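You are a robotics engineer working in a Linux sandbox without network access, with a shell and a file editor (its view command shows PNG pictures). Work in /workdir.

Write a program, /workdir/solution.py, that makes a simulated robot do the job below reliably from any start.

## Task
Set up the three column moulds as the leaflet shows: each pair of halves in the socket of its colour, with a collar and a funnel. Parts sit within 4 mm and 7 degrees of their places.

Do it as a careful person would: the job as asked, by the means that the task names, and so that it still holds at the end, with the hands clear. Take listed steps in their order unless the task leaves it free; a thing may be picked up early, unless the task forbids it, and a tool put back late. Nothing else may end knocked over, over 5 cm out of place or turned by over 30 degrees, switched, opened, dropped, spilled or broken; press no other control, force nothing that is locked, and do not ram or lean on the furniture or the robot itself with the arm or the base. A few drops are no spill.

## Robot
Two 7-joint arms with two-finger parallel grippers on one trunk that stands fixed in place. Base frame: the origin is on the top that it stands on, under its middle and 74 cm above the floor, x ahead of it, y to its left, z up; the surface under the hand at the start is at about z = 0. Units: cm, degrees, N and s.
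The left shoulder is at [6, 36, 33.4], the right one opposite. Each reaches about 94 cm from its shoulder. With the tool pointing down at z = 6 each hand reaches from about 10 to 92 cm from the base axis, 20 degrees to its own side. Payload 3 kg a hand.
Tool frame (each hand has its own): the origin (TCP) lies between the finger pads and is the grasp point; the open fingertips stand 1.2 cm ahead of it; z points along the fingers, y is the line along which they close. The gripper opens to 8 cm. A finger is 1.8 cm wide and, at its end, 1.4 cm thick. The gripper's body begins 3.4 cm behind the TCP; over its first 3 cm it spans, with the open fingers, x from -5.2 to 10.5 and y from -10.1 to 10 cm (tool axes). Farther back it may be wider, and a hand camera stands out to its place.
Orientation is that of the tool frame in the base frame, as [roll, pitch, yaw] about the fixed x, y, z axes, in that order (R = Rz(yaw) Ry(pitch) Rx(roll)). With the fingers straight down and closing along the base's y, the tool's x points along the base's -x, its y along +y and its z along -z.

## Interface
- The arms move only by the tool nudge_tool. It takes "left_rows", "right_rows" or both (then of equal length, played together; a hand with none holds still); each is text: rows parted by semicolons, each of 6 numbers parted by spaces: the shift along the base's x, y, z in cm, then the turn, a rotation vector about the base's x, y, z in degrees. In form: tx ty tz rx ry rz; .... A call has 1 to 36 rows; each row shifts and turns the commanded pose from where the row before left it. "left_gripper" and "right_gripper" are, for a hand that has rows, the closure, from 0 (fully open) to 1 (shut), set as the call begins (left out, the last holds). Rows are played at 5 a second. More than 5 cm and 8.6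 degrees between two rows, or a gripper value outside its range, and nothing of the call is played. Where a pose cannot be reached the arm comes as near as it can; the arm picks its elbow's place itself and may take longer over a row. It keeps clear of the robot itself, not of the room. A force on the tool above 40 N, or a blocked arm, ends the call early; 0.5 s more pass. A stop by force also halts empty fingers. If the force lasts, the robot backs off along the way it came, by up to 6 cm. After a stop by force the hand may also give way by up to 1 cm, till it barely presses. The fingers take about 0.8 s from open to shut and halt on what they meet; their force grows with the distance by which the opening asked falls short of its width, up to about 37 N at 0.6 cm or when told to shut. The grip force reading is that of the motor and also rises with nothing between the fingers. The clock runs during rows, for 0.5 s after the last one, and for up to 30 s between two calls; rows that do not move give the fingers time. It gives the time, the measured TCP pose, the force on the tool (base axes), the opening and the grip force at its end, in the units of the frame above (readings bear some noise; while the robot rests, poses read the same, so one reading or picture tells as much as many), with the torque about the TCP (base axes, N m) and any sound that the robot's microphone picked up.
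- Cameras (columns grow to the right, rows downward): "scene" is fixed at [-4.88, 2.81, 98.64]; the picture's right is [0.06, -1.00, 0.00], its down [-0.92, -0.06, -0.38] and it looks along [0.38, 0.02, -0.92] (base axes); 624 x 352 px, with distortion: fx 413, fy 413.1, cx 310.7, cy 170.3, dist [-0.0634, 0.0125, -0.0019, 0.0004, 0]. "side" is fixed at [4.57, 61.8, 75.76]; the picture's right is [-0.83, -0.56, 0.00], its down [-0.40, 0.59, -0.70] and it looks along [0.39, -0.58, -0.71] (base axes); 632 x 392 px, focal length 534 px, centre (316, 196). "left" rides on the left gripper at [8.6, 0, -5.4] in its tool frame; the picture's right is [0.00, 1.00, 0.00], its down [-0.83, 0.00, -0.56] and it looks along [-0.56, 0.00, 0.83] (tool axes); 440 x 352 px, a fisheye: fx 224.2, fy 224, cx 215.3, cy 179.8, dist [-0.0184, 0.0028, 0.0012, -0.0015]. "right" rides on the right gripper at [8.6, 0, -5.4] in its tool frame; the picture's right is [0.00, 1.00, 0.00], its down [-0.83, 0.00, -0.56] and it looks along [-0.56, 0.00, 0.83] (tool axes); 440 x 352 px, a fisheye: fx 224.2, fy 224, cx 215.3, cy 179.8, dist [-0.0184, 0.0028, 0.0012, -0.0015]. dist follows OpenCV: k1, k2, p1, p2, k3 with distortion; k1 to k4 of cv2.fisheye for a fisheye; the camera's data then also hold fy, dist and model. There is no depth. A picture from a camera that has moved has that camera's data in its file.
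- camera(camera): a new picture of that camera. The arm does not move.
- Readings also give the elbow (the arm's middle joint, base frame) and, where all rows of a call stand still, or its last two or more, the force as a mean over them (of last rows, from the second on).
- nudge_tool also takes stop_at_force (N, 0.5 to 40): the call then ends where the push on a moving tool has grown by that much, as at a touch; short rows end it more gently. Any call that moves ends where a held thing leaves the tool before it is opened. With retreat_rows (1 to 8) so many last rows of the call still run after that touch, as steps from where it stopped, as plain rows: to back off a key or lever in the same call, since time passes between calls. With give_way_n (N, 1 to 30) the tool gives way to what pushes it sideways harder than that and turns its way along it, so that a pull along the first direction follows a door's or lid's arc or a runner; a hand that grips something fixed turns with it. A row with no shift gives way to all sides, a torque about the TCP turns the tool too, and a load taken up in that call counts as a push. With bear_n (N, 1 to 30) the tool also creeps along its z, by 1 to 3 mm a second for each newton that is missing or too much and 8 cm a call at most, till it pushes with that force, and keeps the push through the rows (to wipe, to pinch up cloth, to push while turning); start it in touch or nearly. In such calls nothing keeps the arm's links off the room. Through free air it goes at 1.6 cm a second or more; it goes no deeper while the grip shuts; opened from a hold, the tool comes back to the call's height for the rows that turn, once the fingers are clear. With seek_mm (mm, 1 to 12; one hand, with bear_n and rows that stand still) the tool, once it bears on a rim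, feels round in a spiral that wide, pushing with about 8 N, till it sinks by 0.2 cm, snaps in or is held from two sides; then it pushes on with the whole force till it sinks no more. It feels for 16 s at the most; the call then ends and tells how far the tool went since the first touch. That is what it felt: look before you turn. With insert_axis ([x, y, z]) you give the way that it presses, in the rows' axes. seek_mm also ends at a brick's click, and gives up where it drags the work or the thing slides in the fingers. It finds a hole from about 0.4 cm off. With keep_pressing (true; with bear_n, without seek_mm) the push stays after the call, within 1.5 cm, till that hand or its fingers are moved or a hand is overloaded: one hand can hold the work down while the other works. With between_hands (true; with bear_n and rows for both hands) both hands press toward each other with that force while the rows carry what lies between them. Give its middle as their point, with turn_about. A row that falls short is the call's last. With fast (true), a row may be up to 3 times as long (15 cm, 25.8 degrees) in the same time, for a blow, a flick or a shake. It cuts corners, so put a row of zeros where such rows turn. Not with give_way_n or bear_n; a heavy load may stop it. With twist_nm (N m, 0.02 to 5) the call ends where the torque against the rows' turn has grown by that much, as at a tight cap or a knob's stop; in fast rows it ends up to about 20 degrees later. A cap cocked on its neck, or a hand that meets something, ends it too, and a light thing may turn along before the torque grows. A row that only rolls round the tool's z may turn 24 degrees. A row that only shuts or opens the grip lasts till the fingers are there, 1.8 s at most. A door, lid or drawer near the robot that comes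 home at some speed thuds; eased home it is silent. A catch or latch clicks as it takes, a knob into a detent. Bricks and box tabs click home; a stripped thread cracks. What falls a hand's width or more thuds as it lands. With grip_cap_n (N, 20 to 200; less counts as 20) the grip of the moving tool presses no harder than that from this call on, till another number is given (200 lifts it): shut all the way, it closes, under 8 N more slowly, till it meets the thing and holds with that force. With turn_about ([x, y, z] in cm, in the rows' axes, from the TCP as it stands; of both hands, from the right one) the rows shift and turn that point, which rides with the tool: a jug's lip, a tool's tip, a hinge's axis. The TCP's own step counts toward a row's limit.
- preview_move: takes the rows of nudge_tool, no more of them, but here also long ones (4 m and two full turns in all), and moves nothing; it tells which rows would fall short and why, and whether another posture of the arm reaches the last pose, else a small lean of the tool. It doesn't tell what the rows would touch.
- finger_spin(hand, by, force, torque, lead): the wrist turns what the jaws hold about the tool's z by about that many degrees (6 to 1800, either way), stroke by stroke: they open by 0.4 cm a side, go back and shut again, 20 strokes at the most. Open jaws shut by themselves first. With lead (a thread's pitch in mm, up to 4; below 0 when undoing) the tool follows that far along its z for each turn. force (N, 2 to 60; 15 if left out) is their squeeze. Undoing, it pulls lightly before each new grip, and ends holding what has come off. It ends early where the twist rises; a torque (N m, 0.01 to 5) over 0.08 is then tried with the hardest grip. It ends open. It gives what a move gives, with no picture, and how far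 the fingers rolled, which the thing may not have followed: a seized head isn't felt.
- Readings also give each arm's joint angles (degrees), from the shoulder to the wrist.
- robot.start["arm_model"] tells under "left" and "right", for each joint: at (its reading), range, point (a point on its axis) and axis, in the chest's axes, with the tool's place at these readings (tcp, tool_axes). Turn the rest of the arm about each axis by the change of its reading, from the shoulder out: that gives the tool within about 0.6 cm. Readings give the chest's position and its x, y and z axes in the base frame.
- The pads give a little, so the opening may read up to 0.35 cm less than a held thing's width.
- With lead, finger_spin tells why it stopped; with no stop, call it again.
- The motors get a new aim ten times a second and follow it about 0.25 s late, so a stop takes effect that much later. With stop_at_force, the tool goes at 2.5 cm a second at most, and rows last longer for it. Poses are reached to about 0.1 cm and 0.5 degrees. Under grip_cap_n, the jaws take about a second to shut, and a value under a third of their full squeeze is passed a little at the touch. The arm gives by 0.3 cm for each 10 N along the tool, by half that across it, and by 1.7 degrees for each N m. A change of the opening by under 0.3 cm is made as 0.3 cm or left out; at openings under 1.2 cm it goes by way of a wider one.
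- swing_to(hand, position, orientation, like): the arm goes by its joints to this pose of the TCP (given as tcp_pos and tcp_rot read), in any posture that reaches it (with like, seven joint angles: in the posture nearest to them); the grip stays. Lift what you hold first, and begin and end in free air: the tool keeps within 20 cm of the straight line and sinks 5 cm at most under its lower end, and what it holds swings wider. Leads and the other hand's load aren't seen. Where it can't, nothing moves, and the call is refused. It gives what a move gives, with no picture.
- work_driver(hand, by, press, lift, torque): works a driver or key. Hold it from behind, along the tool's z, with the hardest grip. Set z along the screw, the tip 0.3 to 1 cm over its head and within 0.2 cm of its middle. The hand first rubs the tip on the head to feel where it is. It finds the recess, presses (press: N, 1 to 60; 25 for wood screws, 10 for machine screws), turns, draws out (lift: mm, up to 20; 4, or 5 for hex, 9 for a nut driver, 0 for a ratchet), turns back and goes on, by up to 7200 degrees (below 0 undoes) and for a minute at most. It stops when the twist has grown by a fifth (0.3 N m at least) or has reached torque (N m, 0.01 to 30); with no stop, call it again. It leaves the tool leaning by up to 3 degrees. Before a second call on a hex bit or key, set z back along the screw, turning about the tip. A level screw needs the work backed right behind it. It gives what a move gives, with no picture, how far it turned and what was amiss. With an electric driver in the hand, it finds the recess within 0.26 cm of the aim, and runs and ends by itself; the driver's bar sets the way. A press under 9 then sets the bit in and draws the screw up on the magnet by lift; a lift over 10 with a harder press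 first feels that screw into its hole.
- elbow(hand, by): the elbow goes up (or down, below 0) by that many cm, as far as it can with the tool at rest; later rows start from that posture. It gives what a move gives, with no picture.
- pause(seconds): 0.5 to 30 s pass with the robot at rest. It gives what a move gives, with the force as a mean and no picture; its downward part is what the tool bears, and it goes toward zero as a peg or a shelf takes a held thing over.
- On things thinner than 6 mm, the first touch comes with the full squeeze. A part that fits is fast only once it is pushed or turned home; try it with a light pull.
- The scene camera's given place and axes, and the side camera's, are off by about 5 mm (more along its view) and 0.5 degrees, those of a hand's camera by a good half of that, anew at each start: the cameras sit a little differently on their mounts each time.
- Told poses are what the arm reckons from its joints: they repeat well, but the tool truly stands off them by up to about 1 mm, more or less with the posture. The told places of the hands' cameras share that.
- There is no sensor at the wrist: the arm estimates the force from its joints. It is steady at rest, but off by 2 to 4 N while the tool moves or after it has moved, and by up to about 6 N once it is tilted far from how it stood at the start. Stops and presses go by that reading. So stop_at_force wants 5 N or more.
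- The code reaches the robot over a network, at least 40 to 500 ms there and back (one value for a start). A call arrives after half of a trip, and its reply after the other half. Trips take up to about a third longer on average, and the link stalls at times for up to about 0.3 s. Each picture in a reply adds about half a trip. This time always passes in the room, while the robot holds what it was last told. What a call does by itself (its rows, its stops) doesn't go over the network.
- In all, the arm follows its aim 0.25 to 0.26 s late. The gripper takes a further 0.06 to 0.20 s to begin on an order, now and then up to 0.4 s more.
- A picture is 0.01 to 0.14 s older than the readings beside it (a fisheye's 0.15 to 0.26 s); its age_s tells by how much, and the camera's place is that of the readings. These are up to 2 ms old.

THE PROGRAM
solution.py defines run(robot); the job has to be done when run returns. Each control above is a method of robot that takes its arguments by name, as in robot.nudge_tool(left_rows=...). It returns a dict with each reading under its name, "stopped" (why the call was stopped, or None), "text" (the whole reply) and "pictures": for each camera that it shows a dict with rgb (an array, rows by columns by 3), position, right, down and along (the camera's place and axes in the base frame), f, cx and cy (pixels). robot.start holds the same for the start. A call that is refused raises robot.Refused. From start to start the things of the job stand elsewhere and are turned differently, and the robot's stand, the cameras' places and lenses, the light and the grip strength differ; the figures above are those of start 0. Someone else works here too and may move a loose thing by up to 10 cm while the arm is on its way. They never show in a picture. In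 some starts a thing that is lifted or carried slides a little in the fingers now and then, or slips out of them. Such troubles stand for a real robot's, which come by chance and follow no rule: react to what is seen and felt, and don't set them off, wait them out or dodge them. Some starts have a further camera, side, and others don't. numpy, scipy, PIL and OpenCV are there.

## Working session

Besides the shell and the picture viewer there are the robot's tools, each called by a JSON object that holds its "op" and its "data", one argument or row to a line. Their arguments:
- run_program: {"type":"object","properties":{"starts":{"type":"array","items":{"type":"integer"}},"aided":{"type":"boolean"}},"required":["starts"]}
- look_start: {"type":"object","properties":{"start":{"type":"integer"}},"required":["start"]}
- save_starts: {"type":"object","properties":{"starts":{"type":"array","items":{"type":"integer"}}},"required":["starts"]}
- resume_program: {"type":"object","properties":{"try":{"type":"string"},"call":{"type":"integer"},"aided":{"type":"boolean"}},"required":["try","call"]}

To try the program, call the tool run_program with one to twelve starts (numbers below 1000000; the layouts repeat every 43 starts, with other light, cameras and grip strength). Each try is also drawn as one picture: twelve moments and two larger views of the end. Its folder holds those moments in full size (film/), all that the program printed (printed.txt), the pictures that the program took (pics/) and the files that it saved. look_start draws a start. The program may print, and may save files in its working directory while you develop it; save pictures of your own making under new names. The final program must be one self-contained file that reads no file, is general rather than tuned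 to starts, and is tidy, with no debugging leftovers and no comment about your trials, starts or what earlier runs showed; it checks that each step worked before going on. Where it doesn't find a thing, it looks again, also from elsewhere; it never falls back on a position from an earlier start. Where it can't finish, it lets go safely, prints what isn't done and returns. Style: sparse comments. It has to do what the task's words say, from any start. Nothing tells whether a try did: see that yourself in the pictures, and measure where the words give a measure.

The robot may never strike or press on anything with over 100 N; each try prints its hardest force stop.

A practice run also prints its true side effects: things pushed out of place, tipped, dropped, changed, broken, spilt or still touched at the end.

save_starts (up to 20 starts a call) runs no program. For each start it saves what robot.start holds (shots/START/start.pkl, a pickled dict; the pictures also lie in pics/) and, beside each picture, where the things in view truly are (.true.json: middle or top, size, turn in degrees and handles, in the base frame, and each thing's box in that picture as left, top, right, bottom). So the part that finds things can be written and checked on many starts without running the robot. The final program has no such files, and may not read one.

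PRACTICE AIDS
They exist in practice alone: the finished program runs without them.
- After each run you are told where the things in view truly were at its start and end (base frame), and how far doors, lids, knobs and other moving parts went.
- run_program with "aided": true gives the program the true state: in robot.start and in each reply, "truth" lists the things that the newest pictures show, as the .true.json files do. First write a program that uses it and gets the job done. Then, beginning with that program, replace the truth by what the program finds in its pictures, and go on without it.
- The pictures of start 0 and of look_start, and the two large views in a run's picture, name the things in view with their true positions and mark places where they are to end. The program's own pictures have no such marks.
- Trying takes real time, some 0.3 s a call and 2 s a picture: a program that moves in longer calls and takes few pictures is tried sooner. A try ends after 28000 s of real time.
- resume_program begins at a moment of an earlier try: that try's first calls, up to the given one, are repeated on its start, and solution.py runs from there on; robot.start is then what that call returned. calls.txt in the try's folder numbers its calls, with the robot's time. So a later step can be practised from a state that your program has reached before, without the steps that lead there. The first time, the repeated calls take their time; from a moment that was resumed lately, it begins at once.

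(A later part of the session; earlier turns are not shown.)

```bash
cd /workdir && cat src/l_job.py
```

```text
# ---------------------------------------------------------------- the job

MIDDLE, FAR_SIDE = (32, 0), {"left": (30, -28), "right": (30, 30)}
# How far a part travels from the rim of its seat till it is home.
DEPTH = {"half": 2.2, "collar": 1.8, "funnel": 1.25}
# How far a part may shift and turn in the fingers, in a grasp that is fit for seating it and in one that is not.
IN_HAND = {True: (0.5, 0.06, 0.5, 0.6, 8, 0.6), False: (0.5, 0.2, 0.5, 8, 8, 8)}
PROBE_OFFSETS = ((0, 0), (0, 0), (0, 0.12), (0, -0.12), (0.12, 0), (-0.12, 0))
ROUNDS_PER_STEP = 24


def other_hand(hand):
    return HANDS[hand == "left"]


class Job:
    def __init__(self, robot):
        self.body, self.world, self.eyes = Body(robot), World(), {}
        self.hand, self.retreat = "left", None
        self.load = self.origin = None
        self.shunned, self.doubted, self.jams = [], [], 0

    # ---- getting about

    def swing(self, hand, q):
        self.hand, self.retreat = hand, None
        for arm, goal in ((other_hand(hand), PARK), (hand, q)):
            if travel(self.body.joints(arm), goal) > (0.5 if arm == hand else 10):
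                space = Space(arm, self.body.joints(other_hand(arm)), self.world.tall(), self.world.top())
                carried = self.load and self.load.hand == arm
                self.body.swing(arm, goal, space, self.load_corners() if carried else ())

    def load_corners(self):
        return apply(np.linalg.inv(self.load.grasp.tool), CORNERS * EXTENT[self.load.part.kind])

    def go_over(self, pick, T):
        """Brings the hand above the pose from which it takes or sets down a part at T."""
        way = way_down(self.world, pick, T)
        q = self.world.work_space(pick.hand).entry(way, self.body.joints(pick.hand))[1]
        self.shunned.append((pick.hand, way[-1]))
        if q is None:
            raise Setback(f"the {pick.part} is out of reach")
        self.swing(pick.hand, q)
        self.retreat = way[0]

    def rise(self):
        if self.retreat is not None:
            retreat, self.retreat = self.retreat, None
            tool = self.body.tool(self.hand)
            height = max(retreat[2, 3] - tool[2, 3], 0)
            self.body.move(self.hand, raised(tool, height))

    # ---- looking

    def look(self):
        picture, tool = self.body.picture(self.hand), self.body.tool(self.hand)
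        eye = self.eyes.setdefault(self.hand, Eye(picture, tool))
        if self.load:
            self.load.part.T = tool @ np.linalg.inv(self.load.grasp.tool)
        return View(picture, eye, tool, self.body.opening(self.hand))

    def scan(self, hand, point, height, yaws=(60, 180, 300)):
        """Views of a place from several sides."""
        space, todo, views = Space(hand, PARK, self.world.tall(), self.world.top()), [], []
        height = max(height, self.world.top() + 5 + 10 * bool(self.load))
        for yaw in yaws:
            for turn in (0, 20, -20, 40, -40):
                T = pose((*point, height), (0, 0, yaw + turn)) @ DOWN @ pose((3, 0, 0))
                cost, q = space.entry([T], self.body.joints(hand))
                if cost < 12 and space.gaps(q[None], ())[0, 1] > 2:
                    todo.append(T)
                    break
        while todo:
            choices = [space.entry([T], self.body.joints(hand))[1] for T in todo]
            nearest = int(np.argmin(travel(self.body.joints(hand), np.array(choices))))
            del todo[nearest]
            self.swing(hand, choices[nearest])
            if not self.load and self.body.opening(hand) < 7.5:
                self.body.grip(hand, 8)
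            views.append(self.look())
            if self.load:
                self.check_grip()
                views[-1].cover(self.load.part)
        return views

    def first_look(self):
        """Finds the stand, calibrates each hand's camera on it, and then finds all else."""
        world, everything = self.world, []
        for hand in HANDS:
            tool = self.body.tool(hand)
            if hand not in self.eyes:
                self.body.play(hand, self.body.rows(hand, [raised(tool, max(42 - tool[2, 3], 0))], 2.5))
        world.things = []
        for hand in HANDS:
            views = self.scan(hand, MIDDLE, 32)
            for point in (FAR_SIDE[hand], (20, 14), (20, -14), FAR_SIDE[other_hand(hand)]):
                views += self.scan(hand, point, 32)
                world.find_fixtures(views, ("stand", "leaflet"))
                if world.one("stand") and world.one("leaflet"):
                    break
            else:
                raise Setback("the stand or the leaflet is not to be seen")
            stand = world.one("stand")
            yaw = np.degrees(np.arctan2(stand.T[1, 0], stand.T[0, 0]))
            close = self.scan(hand, stand.T[:2, 3], 17, (yaw + 90, yaw - 90))
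            chosen = close + best_views(views, stand.T[:3, 3], 4)
            if calibrate(self.eyes[hand], stand, chosen, world.things, self.body.rng) < 0.6:
                raise Setback("the stand is not where it was seen")
            everything += views + close
        world.overview = everything
        world.update(everything)
        self.survey(None, everything)

    def stations(self, point):
        if point is not None:
            yield (np.clip(point[0], 20, 40), np.clip(point[1], -42, 42)), 30
        for place in (MIDDLE, *FAR_SIDE.values(), (20, 18), (20, -18), (38, 40), (38, -40)):
            for hint in self.world.hints[:2]:
                yield hint, 20
            yield place, 32

    def survey(self, point, views=()):
        """Looks over the place, if one is given, and then elsewhere till every thing is accounted for."""
        views, visited = list(views), []
        for place, height in self.stations(point):
            if views and not self.world.missing():
                return
            if all(np.linalg.norm(np.r_[place, height] - done) > 4 for done in visited):
                visited.append(np.r_[place, height])
                fresh = self.scan(self.hand, place, height)
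                if len(fresh) < 2 and not self.load:
                    fresh += self.scan(other_hand(self.hand), place, height)
                views += fresh
                if fresh:
                    self.world.update(views)

    def check_surroundings(self, view):
        gone = [thing for thing in self.world.displaced_things(view) if thing not in self.doubted]
        self.doubted += gone
        if gone:
            raise Setback(f"the {gone[0]} is not where it was")

    # ---- picking up

    def holds(self, pick):
        return abs(self.body.opening(pick.hand) - pick.grasp.width) < min(0.75, 0.6 * pick.grasp.width)

    def check_grip(self):
        if not self.holds(self.load):
            raise Setback(f"the {self.load.part} has left the fingers")

    def pick_up(self, pick):
        hand, part, grasp = pick
        planned, views = part.T, []
        self.go_over(pick, planned)
        self.body.grip(hand, grasp.opening)
        for near in (False, True):
            if near:
                low = clear_of(part, part.T, part.T @ grasp.tool)
                self.body.move(hand, raised(low, self.retreat[2, 3] - low[2, 3]), low)
            views.append(self.look())
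            self.check_surroundings(views[-1])
            if not self.world.follow(part, views) or presence(part, views[-1:], self.world.things) < 0.45:
                raise Setback(f"the {part} is not where it was")
            tight = np.isinf(clearance_cost(part, part.T, grasp, self.world.solids(part)))
            if part.seat or tight or np.dot(apart(planned, part.T), (1, 0.1)) > 3:
                return self.rise()
        tool = part.T @ grasp.tool
        self.body.move(hand, clear_of(part, part.T, tool))
        self.body.feel(hand, tool, step=0.4, force=8)
        if not self.body.arrived(hand, tool, 0.35):
            raise Setback(f"the fingers did not get round the {part}")
        self.body.grip(hand, 0)
        if not self.holds(pick):
            self.body.grip(hand, grasp.opening)
            raise Setback(f"the fingers did not shut on the {part}")
        self.shunned.pop()
        self.world.things.remove(part)
        self.load, self.origin, self.world.held, self.jams = pick, part.T, part, 0
        self.body.move(hand, raised(self.body.tool(hand), 2.5), step=1)
        self.rise()

    # ---- putting down

    def look_at_load(self, needed=True):
        """A view, from which the held part's pose in the fingers is measured anew."""
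        view = self.look()
        self.check_grip()
        _, part, grasp = self.load
        slides = [raised(view.tool, -down) @ spin("y", swung) @ np.linalg.inv(grasp.tool)
                  for down in (0, 0.4, 0.8, 1.3, 2, -0.4) for swung in (0, 9, -9)]
        best_fit(part, slides, [view], self.world.things, (8, 6, 4, 3, 2, 1.5), IN_HAND[grasp.fits], view.tool[:3, :3])
        if part.score < 0.3:
            part.T = slides[0]
            if needed:
                self.jams += 1
                raise Setback(f"the {part} cannot be made out in the fingers")
        self.load = self.load._replace(grasp=grasp._replace(tool=np.linalg.solve(part.T, view.tool)))
        view.cover(part)
        return view

    def aim(self, goal, views):
        """The poses in which the held part enters its seat and ends in it, by the latest views."""
        world, part, stand = self.world, self.load.part, self.world.one("stand")
        halves = world.seated("half", goal.seat)
        if not world.follow(stand, views) or not all(world.track(half, views) for half in halves):
            raise Setback(f"the {goal.seat} socket is not as it was")
        T = min(seats(part.kind, goal.seat, stand), key=lambda T: np.dot(apart(T, goal.T), (1, 0.1)))
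        if part.kind != "half":
            necks = [apply(half.T, np.array([[0, -0.9, 4.6]]))[0] for half in halves]
            twist = np.mean([np.arcsin(np.cross(stand.T[:3, 0], h.T[:3, 0])[2] * np.sign(stand.T[:3, 0] @ h.T[:3, 0]))
                             for h in halves])
            T = displaced(T, (np.mean(necks, 0) - T[:3, 3]) * (1, 1, 0), (0, 0, np.degrees(twist)))
            return T, T
        entry = T @ pose((0, 0.08, 0))
        if not halves:
            return entry, entry
        x, y, _ = np.linalg.solve(T, halves[0].T)[:3, 3]
        return entry, T @ pose((np.clip(x, -0.15, 0.15), np.clip(y + 1.78, -0.2, 0.08), 0))

    def seat_load(self, goal):
        hand, part, _ = self.load
        depth, stand = DEPTH[part.kind], self.world.one("stand")
        views = [self.look_at_load()]
        self.check_surroundings(views[0])
        entry, _ = self.aim(goal, views)
        beside = pose(entry[:3, 1] * 0.5 * bool(part.kind == "half" and self.world.seated("half", goal.seat)))
        low = beside @ raised(entry, depth + 2.5) @ self.load.grasp.tool
        self.body.move(hand, raised(low, max(self.body.tool(hand)[2, 3] - low[2, 3], 0)), step=1.5)
        self.body.feel(hand, low, step=0.5, force=10)
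        for offset in PROBE_OFFSETS:
            for height in (depth + 0.6, None):
                views = views[:1] + [self.look_at_load(needed=False)]
                entry, end = (pose(stand.T[:3, :2] @ offset) @ T @ self.load.grasp.tool for T in self.aim(goal, views))
                if height:
                    self.body.feel(hand, raised(entry, height), step=0.4, force=8)
            self.body.feel(hand, raised(entry, depth + 0.4), raised(entry, 0.9), raised(end, 0.5), raised(end, -0.6))
            self.check_grip()
            if self.body.tool(hand)[2, 3] < end[2, 3] + 0.35:
                return
            self.body.move(hand, raised(entry, depth + 1.2), step=0.6)
        self.jams += 2
        raise Setback(f"the {part} does not go into its place")

    def lower_load(self, goal):
        self.check_surroundings(self.look_at_load())
        tool = goal.T @ self.load.grasp.tool
        self.body.move(self.hand, raised(tool, self.body.tool(self.hand)[2, 3] - tool[2, 3]), raised(tool, 2))
        self.body.feel(self.hand, raised(tool, -0.8))
        self.check_grip()
        if self.body.tool(self.hand)[2, 3] > tool[2, 3] + 0.8:
            raise Setback(f"there is something under the {self.load.part}")

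    def release(self):
        hand, part, grasp = self.load
        part.T = self.body.tool(hand) @ np.linalg.inv(grasp.tool)
        self.body.grip(hand, grasp.opening)
        self.world.things.append(part)
        self.load = self.world.held = None
        self.body.move(hand, clear_of(part, part.T, self.body.tool(hand)), step=1)

    def put_down(self, goal):
        part = self.load.part
        self.go_over(self.load, goal.T)
        (self.seat_load if goal.seat else self.lower_load)(goal)
        self.shunned.pop()
        self.release()
        part.seat = goal.seat
        views = [self.look()]
        self.rise()
        views.append(self.look())
        if goal.seat:
            self.world.follow(self.world.one("stand"), views)
        if not self.world.follow(part, views) or part.seat != goal.seat:
            raise Setback(f"the {part} did not stay where it was put")

    # ---- deciding

    def in_the_way(self, colour):
        column = box(2.5, 2.1, (SOCKET_FLOOR, 18), self.world.one("stand").T @ pose((SOCKET_X[colour], 0, 0)))
        return [part for part in self.world.loose() if box_gap(part.solids(), [column]) < -0.1]

    def choose_pick(self, kind, colour):
        world, planner = self.world, Planner(self.world, self.body, self.shunned)
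        parts = [part for part in world.loose() if part.kind == kind and part.colour in (None, colour)]
        blocking = self.in_the_way(colour)
        if not parts or not world.one("stand"):
            raise Setback(f"no {kind} is to be seen for the {colour} column")
        if len(blocking) < 2 and all(part in parts for part in blocking):
            pick = planner.pick_for(blocking or parts, planner.seat_goals(kind, colour))
            if pick:
                return pick
        neighbours = sorted(world.loose(), key=lambda other: min(apart(other.T, part.T)[0] for part in parts))
        for part in blocking + neighbours[:len(parts) + 3]:
            pick = planner.pick_for([part], planner.rest_goals(part, part.T))
            if pick:
                return pick
        raise Setback(f"there is no way to take a {kind} for the {colour} column")

    def choose_goal(self, step):
        """The held part's seat if it can go there, or else a place on the table."""
        part, planner = self.load.part, Planner(self.world, self.body, self.shunned)
        best = None
        if step and self.jams < 2 and part.kind == step[0] and part.colour in (None, step[1]):
            if self.world.one("stand") and not self.in_the_way(step[1]):
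                best = planner.goal_for(self.load, planner.seat_goals(*step))
        best = best or planner.goal_for(self.load, planner.rest_goals(part, self.origin))
        if not best:
            raise Setback(f"there is nowhere to put the {part}")
        return best[1]

    def recover(self):
        point = self.body.tool(self.hand)[:2, 3]
        if self.load and not self.holds(self.load):
            self.load.part.T = self.origin
            self.world.things.append(self.load.part)
            self.load = self.world.held = None
        self.rise()
        if self.world.overview:
            self.survey(point)

    def inspect(self):
        stand = self.world.one("stand")
        self.world.update(self.scan(self.hand, stand.T[:2, 3], 24))

    def work(self):
        rounds, troubled, inspected = Counter(), False, False
        while self.world.undone() or not inspected:
            step = (self.world.undone() + [None])[0]
            rounds[step] += 1
            if rounds[step] > ROUNDS_PER_STEP:
                return
            try:
                if troubled:
                    self.recover()
                elif not self.world.overview:
                    self.first_look()
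                elif self.load:
                    self.look_at_load()
                    self.put_down(self.choose_goal(step))
                elif step:
                    self.pick_up(self.choose_pick(*step))
                else:
                    self.inspect()
                troubled, inspected = False, not (step or troubled)
            except Setback as setback:
                print(f"Setback: {setback}")
                troubled = True

    def let_go(self):
        """Sets down what is still held: on a free place if that works, else on what lies under it."""
        try:
            self.rise()
            if self.load and self.holds(self.load):
                self.put_down(self.choose_goal(None))
        except Setback as setback:
            print(f"Setback: {setback}")
            if self.load and self.holds(self.load):
                self.retreat = self.body.tool(self.hand)
                self.body.feel(self.hand, raised(self.retreat, -self.retreat[2, 3]), step=0.4)
                self.release()

    def finish(self):
        try:
            self.let_go()
            self.rise()
            self.swing(self.hand, PARK)
        except Setback as setback:
            print(f"Setback: {setback}")
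        for kind, colour in self.world.undone():
            print(f"Not done: the {colour} column's {'halves' if kind == 'half' else kind}")
        if not self.world.undone():
            print("All three moulds are set up.")


def run(robot):
    job = Job(robot)
    try:
        job.work()
    finally:
        job.finish()
```

```bash
cd /workdir && cat src/j_world.py src/i_search.py
```

```text
# ---------------------------------------------------------------- what is known of the table

STEPS = [(kind, colour) for kind in ("half", "collar", "funnel") for colour in COLOURS]
FIXTURES = ("stand", "leaflet", "tray", "rack")
SURE = {"half": 0.42, "collar": 0.56, "funnel": 0.52, **dict.fromkeys(FIXTURES, 0.35)}
WALL = box((62, 90), 90, (0, 150))
UNKNOWN_HEIGHT, HALF_HEIGHT = 27, 12.2


class World:
    def __init__(self):
        self.things, self.held, self.hints, self.overview = [], None, [], []

    def one(self, kind):
        return next((thing for thing in self.things if thing.kind == kind), None)

    def loose(self):
        return [thing for thing in self.things if thing.kind in EXTENT and not thing.seat]

    def seated(self, kind, colour):
        return [thing for thing in self.things if thing.kind == kind and thing.seat == colour]

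    def undone(self):
        return [step for step in STEPS if len(self.seated(*step)) < 1 + (step[0] == "half")]

    def missing(self):
        known = Counter((thing.kind, thing.colour) for thing in self.things + [self.held] if thing)
        return Counter({**{(kind, None): 1 for kind in FIXTURES}, **PART_COUNT}) - known

    def solids(self, *but):
        return [TABLE] + solids_of(thing for thing in self.things if thing not in but)

    def tall(self):
        return self.one("leaflet").solids() if self.one("leaflet") else [WALL]

    def top(self, but=None):
        if not self.one("leaflet"):
            return UNKNOWN_HEIGHT
        tops = [height_range(t.solids())[1] for t in self.things if t is not but and t.kind != "leaflet"]
        return max(tops + [HALF_HEIGHT if self.missing() else STAND_TOP])

    def work_space(self, hand):
        standing = [(t.T, np.array(EXTENT[t.kind])) for t in self.things
                    if t.kind in EXTENT and height_range(t.solids())[1] > 5.5]
        return Space(hand, PARK, self.tall() + standing, 5)

    def hover(self, tool, part, T):
        """The height to which the tool must rise till the hand and a part that it holds at T clear all else."""
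        low, high = height_range(placed(T, SOLIDS[part.kind]))
        lowest = height_range(placed(tool, HAND_BODY + finger_boxes(8)))[0] - 1
        return tool[2, 3] + max(self.top(part) - min(low, lowest), high - lowest) + 2.7

    def judge(self, part):
        """Notes the column, if any, on which the part is in its place."""
        part.seat = None
        for colour in ([part.colour] if part.colour else COLOURS) if self.one("stand") else ():
            distance, angle = apart(np.array(seats(part.kind, colour, self.one("stand"))), part.T)
            if part.kind == "funnel":
                angle = np.degrees(np.arccos(part.T[2, 2].clip(-1, 1)))
            if ((distance < 0.36) & (angle < 5)).any():
                part.seat = colour

    def shift_seated(self, before):
        for part in self.things:
            if part.seat:
                part.T = self.one("stand").T @ np.linalg.solve(before, part.T)

    def follow(self, thing, views):
        """Fits the thing anew; tells whether the views still show it there."""
        others, before = self.things, thing.T
        if thing.kind in EXTENT:
            best_fit(thing, [before], views, others, (5, 3.5, 2.5, 1.5, 1.5))
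            settle(thing, views, others, before)
            if thing.score < SURE[thing.kind] + 0.1:
                kept, thing.T = (thing.score, thing.T), before
                polish(thing, views, others)
                settle(thing, views, others)
                if thing.score < kept[0] + 0.08:
                    thing.score, thing.T = kept
        else:
            fit(thing, views, others, UPRIGHT, (6, 4, 3, 2, 1.5))
            thing.score = agreement(thing, views, others)[0]
        if thing.score < SURE[thing.kind] - 0.1:
            thing.T = before
            if thing.kind in FIXTURES or presence(thing, views, others) < 0.65:
                return False
        if thing.kind == "stand":
            self.shift_seated(before)
        elif thing.kind in EXTENT:
            self.judge(thing)
        return True

    def track(self, part, views):
        """Corrects a seated part's pose a little; tells whether the views, as far as they show it, agree."""
        before = part.T
        fit(part, views, self.things, (0.1, 0.1, 0.01, 0.15, 0.15, 0.3))
        if agreement(part, views, self.things)[0] < 0.25 or apart(before, part.T)[0] > 0.4:
            part.T = before
        return presence(part, views, self.things) > 0.3

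    def covered(self, part):
        above = {"half": "collar", "collar": "funnel"}.get(part.kind)
        return bool(part.seat and self.seated(above, part.seat))

    def displaced_things(self, view):
        """The things that the view ought to show well, and does not show where they were."""
        def gone(thing):
            if thing.kind in EXTENT:
                return not self.covered(thing) and presence(thing, [view], self.things) < 0.2
            copy, others = Thing(thing.kind, None, thing.T), [other for other in self.things if other is not thing]
            fit(copy, [view], others, (0.1, 0.1, 0.05, 0.5, 0.5, 1))
            score, count = agreement(copy, [view], others)
            return count > 45 and score < 0.15

        return [t for t in self.things if np.linalg.norm(t.T[:3, 3] - view.camera[:3, 3]) < 36 and gone(t)]

    def review(self, views, fixtures):
        """Drops the fixtures, or else the parts, that the views do not bear out."""
        for thing in [t for t in self.things[::-1] if (t.kind in FIXTURES) == fixtures]:
            near = best_views(views, thing.T[:3, 3], 5, 48)
            if len(near) > 1 and not self.covered(thing) and agreement(thing, near, self.things)[1] > 60:
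                steady = thing.seat and self.track(thing, near) and agreement(thing, near, self.things)[0] > SURE[thing.kind]
                if not steady and not self.follow(thing, near):
                    self.things.remove(thing)

    def find_fixtures(self, views, kinds):
        kinds = [kind for kind in kinds if not self.one(kind)]
        found = evidence(views, COLOURS + ("white", "wood")) if kinds else None
        for kind in kinds:
            fixture = find_fixture(kind, found, views, self.things)
            if fixture.score > SURE[kind]:
                self.things.append(fixture)

    def update(self, views):
        """Checks what is known against the views, and searches them for what is missing."""
        stand = self.one("stand")
        self.review(views, True)
        self.find_fixtures(views, FIXTURES)
        if stand and self.one("stand") not in (stand, None):
            self.shift_seated(stand.T)
        self.review(views, False)
        self.hints = []
        sorts = {sort: count for sort, count in self.missing().items() if sort[0] in EXTENT}
        materials = [colour or {"collar": "dark"}.get(kind, kind) for kind, colour in sorts]
        found = evidence(views, materials) if sorts else None
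        for ((kind, colour), count), material in zip(sorts.items(), materials):
            for part in find_parts(kind, colour, count, found[material], views, self.things)[:count]:
                if part.score > SURE[kind]:
                    self.judge(part)
                    self.things.append(part)
                else:
                    self.hints.append(part.T[:2, 3])

    def free_spots(self, near):
        """Places on the bare table with room round them, the handiest first."""
        spots = grid(np.arange(16, 45, 2), np.arange(-46, 47, 2), 0)
        room = point_gap(spots, solids_of(self.things) + FEET)
        cost = np.linalg.norm(spots - near * (1, 1, 0), axis=1) / 12 + np.maximum(11 - room, 0) / 1.5
        cost += np.linalg.norm(spots - (30, 0, 0), axis=1) / 12
        patch, chosen = grid(np.arange(-4, 5), np.arange(-4, 5), 0), []
        for spot in spots[[i for i in np.argsort(cost) if room[i] > 4]]:
            if len(chosen) < 6 and all(np.linalg.norm(spot - other) > 7 for other in chosen):
                views = best_views(self.overview, spot, 5)
                if any(sample(v.likeness["table"], v.project(spot + patch)).mean() > 0.93 for v in views):
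                    chosen.append(spot)
        return chosen

# ---------------------------------------------------------------- searching the table

CELL = 0.4
GRID_LOW, GRID_SIZE = np.array([4, -58, 0.2]), (150, 290, 42)
PART_COUNT = {("half", "green"): 2, ("half", "yellow"): 2, ("half", "purple"): 2, ("collar", None): 3, ("funnel", None): 3}
HOLDERS = {"half": ("rack", "stand"), "collar": (), "funnel": ("tray", "half")}
REST_HEIGHTS = {"half": {"table": 5.5, "rack": 6.3, "stand": SEAT_HEIGHT["half"]},
                "collar": {"table": 0.8, "tray": 2.4, "stand": SEAT_HEIGHT["collar"]},
                "funnel": {"table": 2.25, "tray": 2.6, "stand": SEAT_HEIGHT["funnel"]}}


def evidence(views, names):
    """For each material, how surely the views together put it in each cell of the space over the table."""
    cells = (np.indices(GRID_SIZE, np.float32).reshape(3, -1).T * CELL + GRID_LOW).astype(np.float32)
    sums, weights = np.zeros((2, len(names), len(cells)), np.float32)
    for view in views:
        distance = np.linalg.norm(cells - view.camera[:3, 3].astype(np.float32), axis=1)
        near = np.flatnonzero(distance < 58)
        pixels = view.project(cells[near])
        shown = view.shows(pixels)
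        near, (column, row) = near[shown], np.rint(pixels[shown]).astype(int).T
        free = np.ones(view.rgb.shape[:2], np.float32)
        for quad in view.project(view.gripper):
            cv2.fillConvexPoly(free, np.rint(quad).astype(np.int32), 0)
        weight = cv2.erode(free, np.ones((9, 9)))[row, column] * (30 / np.maximum(distance[near], 25)) ** 2
        coloured = np.max([view.likeness[name] for name in COLOURS + ("funnel",)], 0)
        for k, name in enumerate(names):
            own = view.likeness[name]
            sums[k, near] += weight * own[row, column]
            weights[k, near] += weight * (1 - 0.6 * np.maximum(coloured - own, 0))[row, column]
    return dict(zip(names, (sums / (weights + 0.15)) ** 2))


def cell_offsets(points):
    return np.rint(points / CELL).astype(np.int32) @ np.array([GRID_SIZE[1] * GRID_SIZE[2], GRID_SIZE[2], 1], np.int32)


def cell_places(index):
    return np.stack(np.unravel_index(index, GRID_SIZE), -1) * CELL + GRID_LOW


def around(x, y, z):
    return np.vstack([grid((-x, x), np.linspace(-y, y, 7)[1:-1], z), grid(np.linspace(-x, x, 7)[1:-1], (-y, y), z)])


# Where a fixture shows which material: (material, weight, points).
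SIGNS = {
    "stand": [(colour, 1, grid(x + np.array([-1.4, 0, 1.4]), (-3.65, 3.65), 3.3)) for colour, x in SOCKET_X.items()]
             + [("white", 1, grid((-12, -4.25, 4.25, 12), (-4, -2, 0, 2, 4), 3.3)), ("white", -1, around(14.2, 6.2, 3.3))],
    "rack": [("wood", 1, around(6.7, 7.7, 2.6)), ("wood", 0.5, grid((-4, 0, 4), (-2.8, 2.8), 2.6)),
             ("wood", -1, around(8.5, 9.5, 2.6))],
    "tray": [("wood", 1, around(6.8, 9.3, 1.4)), ("wood", 0.5, grid(0, (-7, -3.3, 0, 3.3, 7), 1.4)),
             ("wood", -1, around(8.5, 11, 1.4))],
    "leaflet": [("white", 1, apply(LEAFLET_FACE, grid(np.linspace(-20, 20, 15), 0, (0.9, 6, 12)))),
                ("white", 1, apply(LEAFLET_FACE, grid((-20, 20), 0, np.arange(1, 13, 2)))),
                ("white", -1, apply(LEAFLET_FACE, grid((-22.5, 22.5), 0, np.arange(1, 9, 2)))),
                ("white", -1, grid(np.linspace(-20, 20, 15), -11, 0.2))],
}


def sign_score(thing, views):
    """How well the views show the fixture's materials where they belong."""
    score = 0
    for name, weight, points in SIGNS[thing.kind]:
        pixels = [view.project(apply(thing.T, points)) for view in views]
        values = [sample(view.likeness[name], at[view.shows(at)]) for view, at in zip(views, pixels)]
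        score += weight * np.concatenate(values + [[0]]).mean()
    return score


def find_fixture(kind, found, views, others):
    """The fixture, where it agrees best with the views."""
    anchors = cell_offsets(grid(np.arange(0, GRID_SIZE[0], 2), np.arange(0, GRID_SIZE[1], 2), 0) * CELL)
    turns = spin("z", np.arange(0, 180 if kind in ("rack", "tray") else 360, 4))
    scores = np.zeros((len(turns), len(anchors)), np.float32)
    for name, weight, points in SIGNS[kind]:
        for score, offsets in zip(scores, cell_offsets(apply(turns, points) - (0, 0, GRID_LOW[2]))):
            score += weight * found[name].take(offsets[:, None] + anchors, mode="clip").mean(0)
    places = cell_places(anchors) * (1, 1, 0)
    scores[:, point_gap(places, solids_of(t for t in others if t.kind not in EXTENT)) < 3] = -9
    starts = []
    for turn, anchor in zip(*np.unravel_index(np.argsort(-scores, axis=None)[:300], scores.shape)):
        T = pose(places[anchor]) @ turns[turn]
        if len(starts) < 5 and all(np.dot(apart(T, other), (1, 0.1)) > 3 for other in starts):
            starts.append(T)
    tried = [Thing(kind, None, T) for T in starts]
    for thing in tried:
        fit(thing, views, others, UPRIGHT, (8, 6, 4, 3, 2))
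        thing.score = agreement(thing, views, others)[0]
    return max(tried, key=lambda thing: thing.score + sign_score(thing, views))


def orientations(step, most, rolls):
    """Poses whose z axes lean by up to most degrees, about step apart, each with these rolls."""
    leans = [spin("z", a) @ spin("y", lean) for lean in np.arange(0, most + 1, step)
             for a in np.linspace(0, 360, max(round(360 / step * np.sin(np.radians(lean))), 1), endpoint=False)]
    return (np.array(leans)[:, None] @ spin("z", np.asarray(rolls, float))).reshape(-1, 4, 4)


# The search poses of a part, points in its material (the first is the anchor) and points just outside it.
Probe = namedtuple("Probe", "turns inside outside twins")
PROBES = {
    "half": Probe(orientations(11.25, 90, np.arange(0, 180, 15)),
                  np.vstack([[(0, 0, 0)], grid((-1.7, 1.7), 0, (5.1, -5.1, 2)), grid((-1.7, 1.7), (-0.5, 0.5), (-3, 0, 4.8))]),
                  np.vstack([grid((-2.9, 2.9), 0, (-4, 0, 3, 5)), grid((-1.3, 1.3), (-1.6, 1.6), (-4, 0, 3, 5)),
                             grid((-1.5, 0, 1.5), 0, (-6.3, 6.3))]),
                  pose(turn=[(0, 0, 0), (0, 0, 180), (180, 0, 0), (0, 180, 0)])),
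    "collar": Probe(orientations(15, 90, np.arange(0, 360, 10)),
                    np.vstack([[(0, 1.92, 0.4)], grid((-2.3, 2.3), (-1.9, 1.9), 0.4), [(0, -1.92, 0.4)],
                               around(2.32, 1.92, (-0.4, 0.5))]),
                    np.vstack([around(3.3, 2.9, 0.6), around(2.3, 1.9, 1.8)[::2], around(1, 0.6, 0.8)[::5]]), np.eye(4)[None]),
    "funnel": Probe(orientations(15, 180, [0]),
                    np.vstack([[(0, 0, 0)], ring(circle(2.1, np.r_[0:360:90]), 1.9), [(0, 0, -1.9), (0, 0, -1.2)],
                               ring(circle(2.1, np.r_[45:360:90]), 1.9), ring(circle(1.1, np.r_[0:360:90]), -0.3)]),
                    np.vstack([ring(circle(r, np.r_[0:360:45]), z) for r, z in ((3.1, 1.8), (2.3, -0.8), (1.5, -2), (2, 3))]),
                    np.eye(4)[None]),
}


def likely_poses(kind, found, vague, count):
    """Distinct poses in which a part fills the cells found for its material and leaves those round it empty."""
    turns, inside, outside, twins = PROBES[kind]
    contrast = found - uniform_filter(found.reshape(GRID_SIZE), (15, 15, 1)).ravel()
    anchors = np.flatnonzero(contrast > 0.15)
    anchors = anchors[np.argsort(-contrast[anchors])[:8000]].astype(np.int32)
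    within, without = (cell_offsets(apply(turns, points - inside[0])) for points in (inside, outside))
    filled = np.maximum(found, vague)
    rough = sum(filled.take(offsets[:, None] + anchors, mode="clip") for offsets in within.T[:7])
    rough -= sum(found.take(offsets[:, None] + anchors, mode="clip") for offsets in without.T[::len(outside) // 5])
    turn, anchor = np.nonzero(rough > max(1, np.percentile(rough[::5, ::3], 96) if rough.size else 0))
    anchor = anchors[anchor]
    score = (filled.take(within[turn] + anchor[:, None], mode="clip").mean(1)
             - found.take(without[turn] + anchor[:, None], mode="clip").mean(1) + 0.1 * (turns[turn, 2, 2] > 0.999))
    order = np.argsort(-score)[:60000]
    poses = pose(cell_places(anchor[order])) @ turns[turn[order]] @ pose(-inside[0])
    poses = poses[apply(poses, inside)[..., 2].min(1) > -0.2]
    chosen, nearby = [], np.zeros(len(poses))
    while len(poses) and len(chosen) * len(twins) < count:
        best = poses[0]
        chosen.append(best)
        distance = np.linalg.norm(poses[:, :3, 3] - best[:3, 3], axis=1)
        alike = np.einsum("nij,ij->nj", poses[:, :3, :3], best[:3, :3])
        alike = alike[:, 2] > 0.85 if kind == "funnel" else np.abs(alike).min(1) > 0.93
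        nearby += distance < 2.5
        keep = ~(alike & (distance < 1.1)) & (nearby * len(twins) < 10)
        poses, nearby = poses[keep], nearby[keep]
    return [T @ twin for T in chosen for twin in twins]


def best_views(views, point, count, within=np.inf):
    def distance(view):
        return np.linalg.norm(view.camera[:3, 3] - point)

    shown = [view for view in views if view.shows(view.project(point), 14) and not view.hidden(point[None], [])[0]]
    return sorted((view for view in shown if distance(view) < within), key=distance)[:count]


def overlap(first, second):
    return box_gap(first.solids(), second.solids()) < -0.35 and apart(first.T, second.T)[0] < 8


def cells_in(boxes):
    filled = np.zeros(GRID_SIZE, bool)
    for frame, half in boxes:
        corners = (apply(frame, CORNERS * half) - GRID_LOW) / CELL
        low, high = np.clip([corners.min(0), corners.max(0) + 1], 0, GRID_SIZE).astype(int)
        places = (np.moveaxis(np.indices(high - low), 0, -1) + low) * CELL + GRID_LOW
        filled[tuple(map(slice, low, high))] |= point_gap(places, [(frame, half)]) == 0
    return filled.ravel()


def best_fit(part, starts, views, others, radii=(4, 3, 2, 1.5), spread=FREE, axes=np.eye(3)):
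    """Fits the part from each start and keeps the best; in doubt, the upright or the first."""
    results = []
    firm = [TABLE] + solids_of(t for t in others if t.kind not in (*EXTENT, *HOLDERS[part.kind]))
    for part.T in starts:
        fit(part, views, others, spread, radii, axes)
        score = agreement(part, views, others)[0] - (box_gap(part.solids(), firm) < -0.6)
        results.append((score + 0.05 * (part.T[2, 2] > 0.98) + 0.02 * (not results), score, part.T))
    _, part.score, part.T = max(results, key=lambda result: result[0])


def polish(part, views, others):
    """Tries the part's look-alike poses, and poses a little way off, for a better fit."""
    best_fit(part, part.T @ PROBES[part.kind].twins, views, others)
    nudges = np.vstack([np.eye(3), -np.eye(3)])
    for _ in range(3):
        before = part.score
        starts = [*displaced(part.T, 0.5 * nudges), *displaced(part.T, (0, 0, 0), 14 * nudges)]
        best_fit(part, [part.T] + starts, views, others)
        if part.score < before + 0.02:
            break


def settle(part, views, others, *earlier):
    """Sets the part level on what it stands on, if the views bear that out about as well as its free pose."""
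    levels, results = REST_HEIGHTS[part.kind], [(part.score - 0.12, part.score, part.T)]
    for T in (part.T, *earlier):
        under = [t.kind for t in others if t.kind in levels and point_gap(T[:3, 3] * (1, 1, 0), t.solids()) < 0.05]
        drop = T[2, 3] - levels[(under + ["table"])[0]]
        if lean_of(T) < 11 and abs(drop) < 0.8:
            part.T = raised(levelled(T), -drop)
            fit(part, views, others, RESTING, (6, 4, 2.5, 1.5, 1.5))
            results.append((agreement(part, views, others)[0],) * 2 + (part.T,))
    _, part.score, part.T = max(results, key=lambda result: result[0])


def find_parts(kind, colour, wanted, found, views, others):
    """The likeliest further parts of one sort, the surest first."""
    def apart_from_all(part):
        return not any(overlap(part, other) for other in parts + others if other.kind in EXTENT)

    vague = np.float32(0.4) * cells_in(solids_of(t for t in others if t.kind in HOLDERS[kind]))
    found = found * ~cells_in(solids_of(others) + FEET)
    tried, parts = [], []
    for T in likely_poses(kind, found, vague, 20 * wanted + 30):
        near = best_views(views, T[:3, 3], 4)
        if len(near) > 1:
            tried.append(Thing(kind, colour, T))
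            best_fit(tried[-1], [T], near, others, (4, 3, 2))
    for part in sorted(tried, key=lambda part: -part.score):
        if len(parts) <= wanted and part.score > 0.2 and apart_from_all(part):
            near = best_views(views, part.T[:3, 3], 5)
            polish(part, near, others + parts)
            settle(part, near, others + parts)
            afloat = box_gap(part.solids(), [TABLE] + solids_of(others + parts)) > 0.6
            part.score -= 0.15 * afloat + max(0.75 - presence(part, near, others + parts), 0)
            if apart_from_all(part):
                parts.append(part)
    return sorted(parts, key=lambda part: -part.score)
```

```bash
cd /workdir && cat dev/plansim.py tmp/p5.py tmp/p4.py dev/log.py dev/ed.py dev/vis.py dev/sum.sh dev/why.sh dev/build.sh
```

```text
import sys,os; sys.path.insert(0,'/workdir/dev')
from vis import *
def layout(S):
    seen={}
    for f in glob.glob(f'/workdir/shots/{S}/pics/*.true.json'):
        d=json.load(open(f)); d=d if isinstance(d,list) else d.get('things',d)
        for t in d: seen[(t['name'],tuple(np.round(t['centre'],0)))]=t
    th=from_truth(seen.values())
    return th
class FakeBody:
    def __init__(s): s.q={h:PARK for h in HANDS}; s.rng=np.random.default_rng(0)
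    def joints(s,h): return s.q[h]
    def swing(s,h,goal,space,load=()):
        if not any(space.route(s.q[h],goal,load,s.rng) for _ in range(3)): raise Setback('no route')
        s.q[h]=goal
def spots(self,near):
    return self._free(near)
def make(things):
    class R: start={}
    job=Job(R); job.body=FakeBody(); job.world.things=things; job.world.missing=lambda:Counter(); return job
import vis
class AllTable:
    likeness={'table':np.ones((4,4),np.float32)}
    def project(s,p): return np.ones((len(p),2))
_bv=vis.best_views
vis.best_views=lambda views,*a:[AllTable()] if not views else _bv(views,*a)
def carry(job,step,say=None):
    t=time.time(); pick=job.choose_pick(*step); w=job.world
    if not isinstance(pick,Pick): raise Setback('push')
    job.go_over(pick,pick.part.T); job.shunned.pop()
    w.things.remove(pick.part); job.load,job.origin,w.held=pick,pick.part.T,pick.part
    pick.part.T=raised(pick.part.T,job.retreat[2,3]-(pick.part.T@pick.grasp.tool)[2,3])
    goal=job.choose_goal(step); job.go_over(pick,goal.T); job.shunned.pop()
    if say is not None: say.append(f"{pick.hand[0]} {pick.part} w{pick.grasp.width:.1f} c{pick.grasp.cost:.0f} lean{lean_of(job.origin@pick.grasp.tool):.0f}->{goal.seat or np.round(goal.T[:3,3])} {time.time()-t:.0f}s")
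    pick.part.T,pick.part.seat=goal.T,goal.seat; w.things.append(pick.part); job.load=w.held=None
    return goal.seat

def clean(S,rng):
    th=layout(S); out=[]
    for t in th:
        if t.kind=='leaflet': t.T=t.T.copy()
        if any(o.kind==t.kind and np.linalg.norm(o.T[:3,3]-t.T[:3,3])<1.2 for o in out): continue
        out.append(t)
    def add(kind,c,yaw): x=Thing(kind,None,pose((*c,0),(0,0,yaw))); x.tilt=0; out.append(x)
    if not any(t.kind=='rack' for t in out):
        P=np.array([t.T[:2,3] for t in out if t.kind=='half' and abs(t.T[2,3]-6.3)<.1]); add('rack',(P.min(0)+P.max(0))/2,90)
    if not any(t.kind=='tray' for t in out):
        L=[t for t in out if t.kind in('collar','funnel') and t.tilt<1 and abs(t.T[2,3]-(2.4 if t.kind=='collar' else 2.6))<.05]
        yaw=np.median([yaw_of(t.T)%180 for t in L]); R=spin('z',yaw-90)[:2,:2]
        P=np.array([R.T@t.T[:2,3]+(0,-3.6 if t.kind=='collar' else 3.8) for t in L]); add('tray',R@((P[:,0].min()+P[:,0].max())/2,np.median(P[:,1])),yaw)
    if not any(t.kind=='leaflet' for t in out): add('leaflet',(53.5,3),-89)
    for t in out:
        if t.tilt>15 and t.kind=='funnel':
            for k in range(50):
                t.T=pose(t.T[:3,3])@spin('z',rng.uniform(0,360))@spin('x',t.tilt)
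                if point_gap(apply(t.T,MESHES['funnel',None].skin),solids_of(o for o in out if o is not t)).min()>.05: break
        if t.tilt>15 and t.kind=='collar':
            T0=t.T; tray=[o for o in out if o.kind=='tray'][0]; d=t.T[:3,3]-tray.T[:3,3]; d=tray.T[:3,:3].T@d
            d=tray.T[:3,:3]@(np.sign(d)*(np.array([1,0,0]) if abs(d[0])-7.5>abs(d[1])-10 else np.array([0,1,0])))
            t.T=displaced(T0,(0,0,0),np.cross((0,0,1),d)*t.tilt)
    return out
import sys; sys.path.insert(0,'dev')
from plansim import *
for S in map(int,sys.argv[1:]):
    th=clean(S,np.random.default_rng(S)); job=make(th); say=[]
    if len(th)!=16: print(S,'things',len(th),[str(t) for t in th if t.kind in FIXTURES])
    try:
        while job.world.undone() and len(say)<18: carry(job,job.world.undone()[0],say)
    except Setback as e: say.append('!! '+str(e))
    odd=[s for s in say if '[' in s or '!!' in s]
    print(S,len(say),odd[:4],flush=True) if odd else 0
import sys; sys.path.insert(0,'dev')
from plansim import *
for run in sys.argv[1:]:
    job0,_,S=restore(run,0,False); job=make(job0.world.things); say=[]
    try:
        while job.world.undone() and len(say)<20: carry(job,job.world.undone()[0],say)
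    except Setback as e: say.append('!! '+str(e))
    print(run,len(say),[s for s in say if '[' in s or '!!' in s or 'lean0' not in s])


# ================= DEV ONLY
import time, pickle, builtins, traceback
np.set_printoptions(suppress=True, precision=2, linewidth=200)
LOG = open('log.txt', 'w'); SHOTS = []; TRUTH = [None]; T0 = time.time()
NAMES={'column stand':'stand','shell holder':'rack','funnel holder':'tray','column mould leaflet':'leaflet','column collar':'collar','pouring funnel':'funnel'}
def log(*a): builtins.print(*a, file=LOG, flush=True)
SAID=[]
def print(*a):
    log('!!', *a); SAID.append(a)
    if len(SAID)<7 or 'All' in a[0]: builtins.print(*(str(x)[:110] for x in a))
def yaw_of(T): return np.degrees(np.arctan2(T[1,0],T[0,0]))
def err(p):
    c=[t for t in TRUTH[0] or [] if ('half' if 'half' in t['name'] else NAMES.get(t['name']))==p.kind and (not p.colour or p.colour in t['name'])]
    if not c: return ''
    t=min(c,key=lambda t:np.linalg.norm(t['centre']-p.T[:3,3]));dy=(yaw_of(p.T)-t['yaw']+180)%360-180
    if p.kind in('collar','rack','tray'): dy=(dy+90)%180-90
    if p.kind=='funnel': dy=0
    d=p.T[:3,3]-t['centre']
    if p.kind not in EXTENT: d[2]=0
    return f"ERR {d} y{dy:.1f} true tilt {t['tilt']}"
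def desc(p): return f"{p} {p.T[:3,3]} yaw {yaw_of(p.T):.1f} tilt {np.degrees(np.arccos(p.T[2,2].clip(-1,1))):.1f} s{p.score:.2f} {p.seat or ''}"
def wrap(cls, name, after):
    f = getattr(cls, name)
    def g(self, *a, **k):
        t=time.time(); r = f(self, *a, **k); after(self, r, time.time()-t, *a); return r
    setattr(cls, name, g)
def picture(self, hand):
    self.state = self.robot.pause(seconds=0.5)
    r = self.robot.camera(camera=hand); TRUTH[0] = r.get('truth'); pic = dict(r['pictures'][hand])
    import sys
    tag = sys._getframe(2).f_code.co_name + '<' + sys._getframe(3).f_code.co_name
    SHOTS.append(dict(tag=tag, hand=hand, pic=pic, state={k:v for k,v in self.state.items() if k not in('pictures','truth','text')}, truth=r.get('truth')))
    log(f"  shot {len(SHOTS)-1} {tag} t{self.state['time_s']} {hand} {self.state[hand+'_tcp_pos']} gap {self.opening(hand)}")
    return pic
Body.picture = picture
def st(b,h): return f"{b.state[h+'_tcp_pos']} F{b.state[h+'_ft_force']} gap {b.opening(h)} margin {joint_margin(b.joints(h)):.0f} {(b.state['stopped'] or '')[:60]}"
wrap(Body,'feel',lambda s,r,t,h,*T: log('  feel',st(s,h),'left',difference(s.tool(h),T[-1])[0]))
wrap(Body,'grip',lambda s,r,t,h,o: log('  grip',o,st(s,h),s.state[h+'_grasp_force']))
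_move=Body.move
def move(s,h,*T,**k):
    try: _move(s,h,*T,**k)
    except Setback: log('  MOVE FAILED',st(s,h),difference(s.tool(h),T[-1]),s.joints(h),s.state['text'][:300]); raise
Body.move=move
_hop=Body.hop
def hop(s,h,q):
    _hop(s,h,q)
    if travel(s.joints(h),q)>15: log('  HOP OFF',s.joints(h),q)
Body.hop=hop
wrap(World,'follow',lambda s,r,t,p,v: log('    follow',len(v),'' if r else 'FAILED',desc(p),err(p)))
wrap(World,'track',lambda s,r,t,p,v: log('    track',len(v),'' if r else 'FAILED',desc(p),np.round(agreement(p,v,s.things),2),err(p)))
wrap(World,'update',lambda s,r,t,v: log(f'UPDATE {len(v)} views {t:.0f}s missing',dict(s.missing()),'hints',s.hints,''.join('\n      '+desc(p) for p in s.things)))
wrap(Job,'look_at_load',lambda s,r,t,*a: log('    held',desc(s.load.part),'grasp',s.load.grasp.tool[:3,3],err(s.load.part)))
wrap(Job,'choose_pick',lambda s,r,t,*a: log('PICK',a,r.hand,desc(r.part),'w',r.grasp.width,'at',r.grasp.tool[:3,3],'lean',lean_of(r.grasp.tool).round(),lean_of(r.part.T@r.grasp.tool).round(),f'{t:.1f}s'))
wrap(Job,'choose_goal',lambda s,r,t,*a: log('GOAL',r.seat,r.T[:3,3],'tilt',lean_of(r.T).round(),'lean',lean_of(r.T@s.load.grasp.tool).round(),f'{t:.1f}s'))
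wrap(Job,'aim',lambda s,r,t,g,v: log('    aim',[np.linalg.solve(s.world.one('stand').T,T)[:3,3] for T in r]))
STATES=[]
def snap(cls,name):
    f=getattr(cls,name)
    def g(s,*a):
        w=s.world; L=s.load
        STATES.append(dict(name=name,args=a,shot=len(SHOTS),things=[(t.kind,t.colour,t.T,t.seat,t.score) for t in w.things],state={k:v for k,v in s.body.state.items() if k not in('pictures','truth','text')},
            eyes={h:e.T for h,e in s.eyes.items()},hand=s.hand,shunned=list(s.shunned),origin=s.origin,jams=s.jams,load=L and (L.hand,(L.part.kind,L.part.colour,L.part.T),tuple(L.grasp))))
        log(f'state {len(STATES)-1}')
        return f(s,*a)
    setattr(cls,name,g)
for n in('choose_pick','choose_goal','recover'): snap(Job,n)
_run=run
def run(robot):
    swing_to=robot.swing_to
    try: _run(robot)
    except Exception: log(traceback.format_exc()); builtins.print('CRASH')
    finally:
        log('END real',round(time.time()-T0)); pickle.dump(SHOTS,open('shots.pkl','wb')); pickle.dump(STATES,open('states.pkl','wb'))
def sub(p,*pairs):
    p='/workdir/'+p; s=open(p).read()
    for a,b in pairs:
        assert s.count(a)==1,(p,a,s.count(a)); s=s.replace(a,b)
    open(p,'w').write(s)
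def between(p,a,b,new):
    p='/workdir/'+p; s=open(p).read(); i=s.index(a); j=s.index(b,i) if b else len(s)
    open(p,'w').write(s[:i]+new+s[j:])
import sys,pickle,time,glob,json
sys.path.insert(0,'/workdir/dev')
from mont import mont
PARTS=sorted(glob.glob('/workdir/src/[a-y]_*.py'))
exec(''.join(open(f).read() for f in PARTS))
np.set_printoptions(suppress=True,precision=2,linewidth=160)
NAMES={'column stand':'stand','shell holder':'rack','funnel holder':'tray','column mould leaflet':'leaflet','column collar':'collar','pouring funnel':'funnel'}
def from_truth(truth):
    out=[]
    for t in truth:
        kind='half' if 'half' in t['name'] else NAMES.get(t['name'])
        if not kind: continue
        c=np.array(t['centre'],float)
        if kind not in EXTENT: c[2]=0
        th=Thing(kind,t['name'].split()[0] if kind=='half' else None,pose(c,(0,0,t['yaw']+90*(kind=='leaflet')*0))); th.tilt=t['tilt']; out.append(th)
    return out
def load(run,count=None):
    S=pickle.load(open(glob.glob(f'/workdir/runs/{run}')[0]+'/shots.pkl','rb'));eyes={};views=[]
    for s in S[:count]:
        h=s['hand'];T=pose(s['state'][h+'_tcp_pos']);T[:3,:3]=Rotation.from_euler('xyz',s['state'][h+'_tcp_rot'],degrees=True).as_matrix()
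        eyes.setdefault(h,Eye(s['pic'],T))
        v=View(s['pic'],eyes[h],T,s['state'][h+'_finger_gap']);v.tag,v.hand,v.truth,v.state=s['tag'],h,s['truth'],s['state'];views.append(v)
    return views,eyes
def all_truth(views):
    out=[]
    for v in views:
        for t in from_truth(v.truth):
            if not any(o.kind==t.kind and np.linalg.norm(o.T[:3,3]-t.T[:3,3])<.5 for o in out): out.append(t)
    return out
def draw(view,things,scale=2,crop=None,others=(),gamma=.8):
    im=cv2.resize((view.rgb[:,:,::-1]**gamma*255).astype(np.uint8),None,fx=scale,fy=scale,interpolation=cv2.INTER_CUBIC)
    for t in things:
        tr=trace(view,t,list(things)+list(others))
        for u,o in zip(tr.pixels,tr.outline): cv2.circle(im,tuple(np.round((u+.5)*scale-.5).astype(int)),1,(255,0,0) if o else (255,255,0),-1)
    if crop is not None:
        u=view.project(crop[0]); x,y=np.clip(u-crop[1],0,view.size-2*crop[1]).astype(int)*scale; im=im[y:y+2*crop[1]*scale,x:x+2*crop[1]*scale]
    return im
def yaw_of(T): return np.degrees(np.arctan2(T[1,0],T[0,0]))
def calibrated(run):
    views,eyes=load(run);truth=all_truth(views[:16]);st=[t for t in truth if t.kind=='stand'][0]
    for h in eyes:
        vs=[v for v in views[:16] if v.hand==h and v.tag in('mid','stand')]
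        if vs: fit(st,vs,[],UPRIGHT,(8,6,4,3,2,1.5,1.5),eye=eyes[h])
    return views,eyes,truth

def restore(run,i,pictures=True):
    """A Job as it was at a logged state."""
    S=pickle.load(open(glob.glob(f'/workdir/runs/{run}')[0]+'/states.pkl','rb'))[i]
    class R: start=S['state']
    job=Job(R); views=[]
    if pictures:
        views,eyes=load(run)
        for h in S['eyes']: eyes[h].T=S['eyes'][h]
        job.eyes=eyes
    for k,c,T,seat,score in S['things']:
        t=Thing(k,c,T); t.seat,t.score=seat,score; job.world.things.append(t)
    job.world.overview=views[:16]; job.hand,job.shunned,job.origin,job.jams=S['hand'],S['shunned'],S['origin'],S['jams']
    if S['load']:
        job.load=Pick(S['load'][0],Thing(*S['load'][1]),Grasp(*S['load'][2])); job.world.held=job.load.part
    return job,views,S

def judge_pic(view,thing,others,half=70,scale=3):
    im=cv2.resize((view.rgb[:,:,::-1]**.8*255).astype(np.uint8),None,fx=scale,fy=scale,interpolation=cv2.INTER_CUBIC)
    lk=cv2.resize((view.likeness.get(thing.colour or thing.kind,view.likeness['white'])*255).astype(np.uint8),None,fx=scale,fy=scale)[...,None].repeat(3,2)
    tr=trace(view,thing,others); miss,trust=find_edges(view,thing,tr,1.5)
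    for u,g in zip(tr.pixels,trust*np.exp(-(miss/1.1)**2)): cv2.circle(im,tuple(np.round((u+.5)*scale-.5).astype(int)),1,(0,int(255*g),int(255*(1-g))) if g<.5 else (255,255,0),-1)
    u=view.project(thing.T[:3,3]); x,y=np.clip(u-half,0,view.size-2*half).astype(int)*scale; s=np.s_[y:y+2*half*scale,x:x+2*half*scale]
    return cv2.putText(im[s].copy(),str(np.round(agreement(thing,[view],others),2)),(3,14),0,.5,(255,255,255),1),lk[s]
# usage: sum.sh NNN
for d in /workdir/runs/$1_*; do echo "== $(basename $d) picks $(grep -c ^PICK $d/log.txt) $(grep ^END $d/log.txt)"; grep -E "^!!|Error|HOP OFF" $d/log.txt | cut -c1-130 | uniq -c | head -${2:-12}; done
# usage: why.sh run [before] [max]
grep -B${2:-4} -m${3:-4} "^!! Setback" /workdir/runs/$1/log.txt | cut -c1-175
cd /workdir; cat src/*.py > solution.py; [ "$1" = final ] || cat dev/log.py $1 >> solution.py; python -m py_compile solution.py && wc -l solution.py
```

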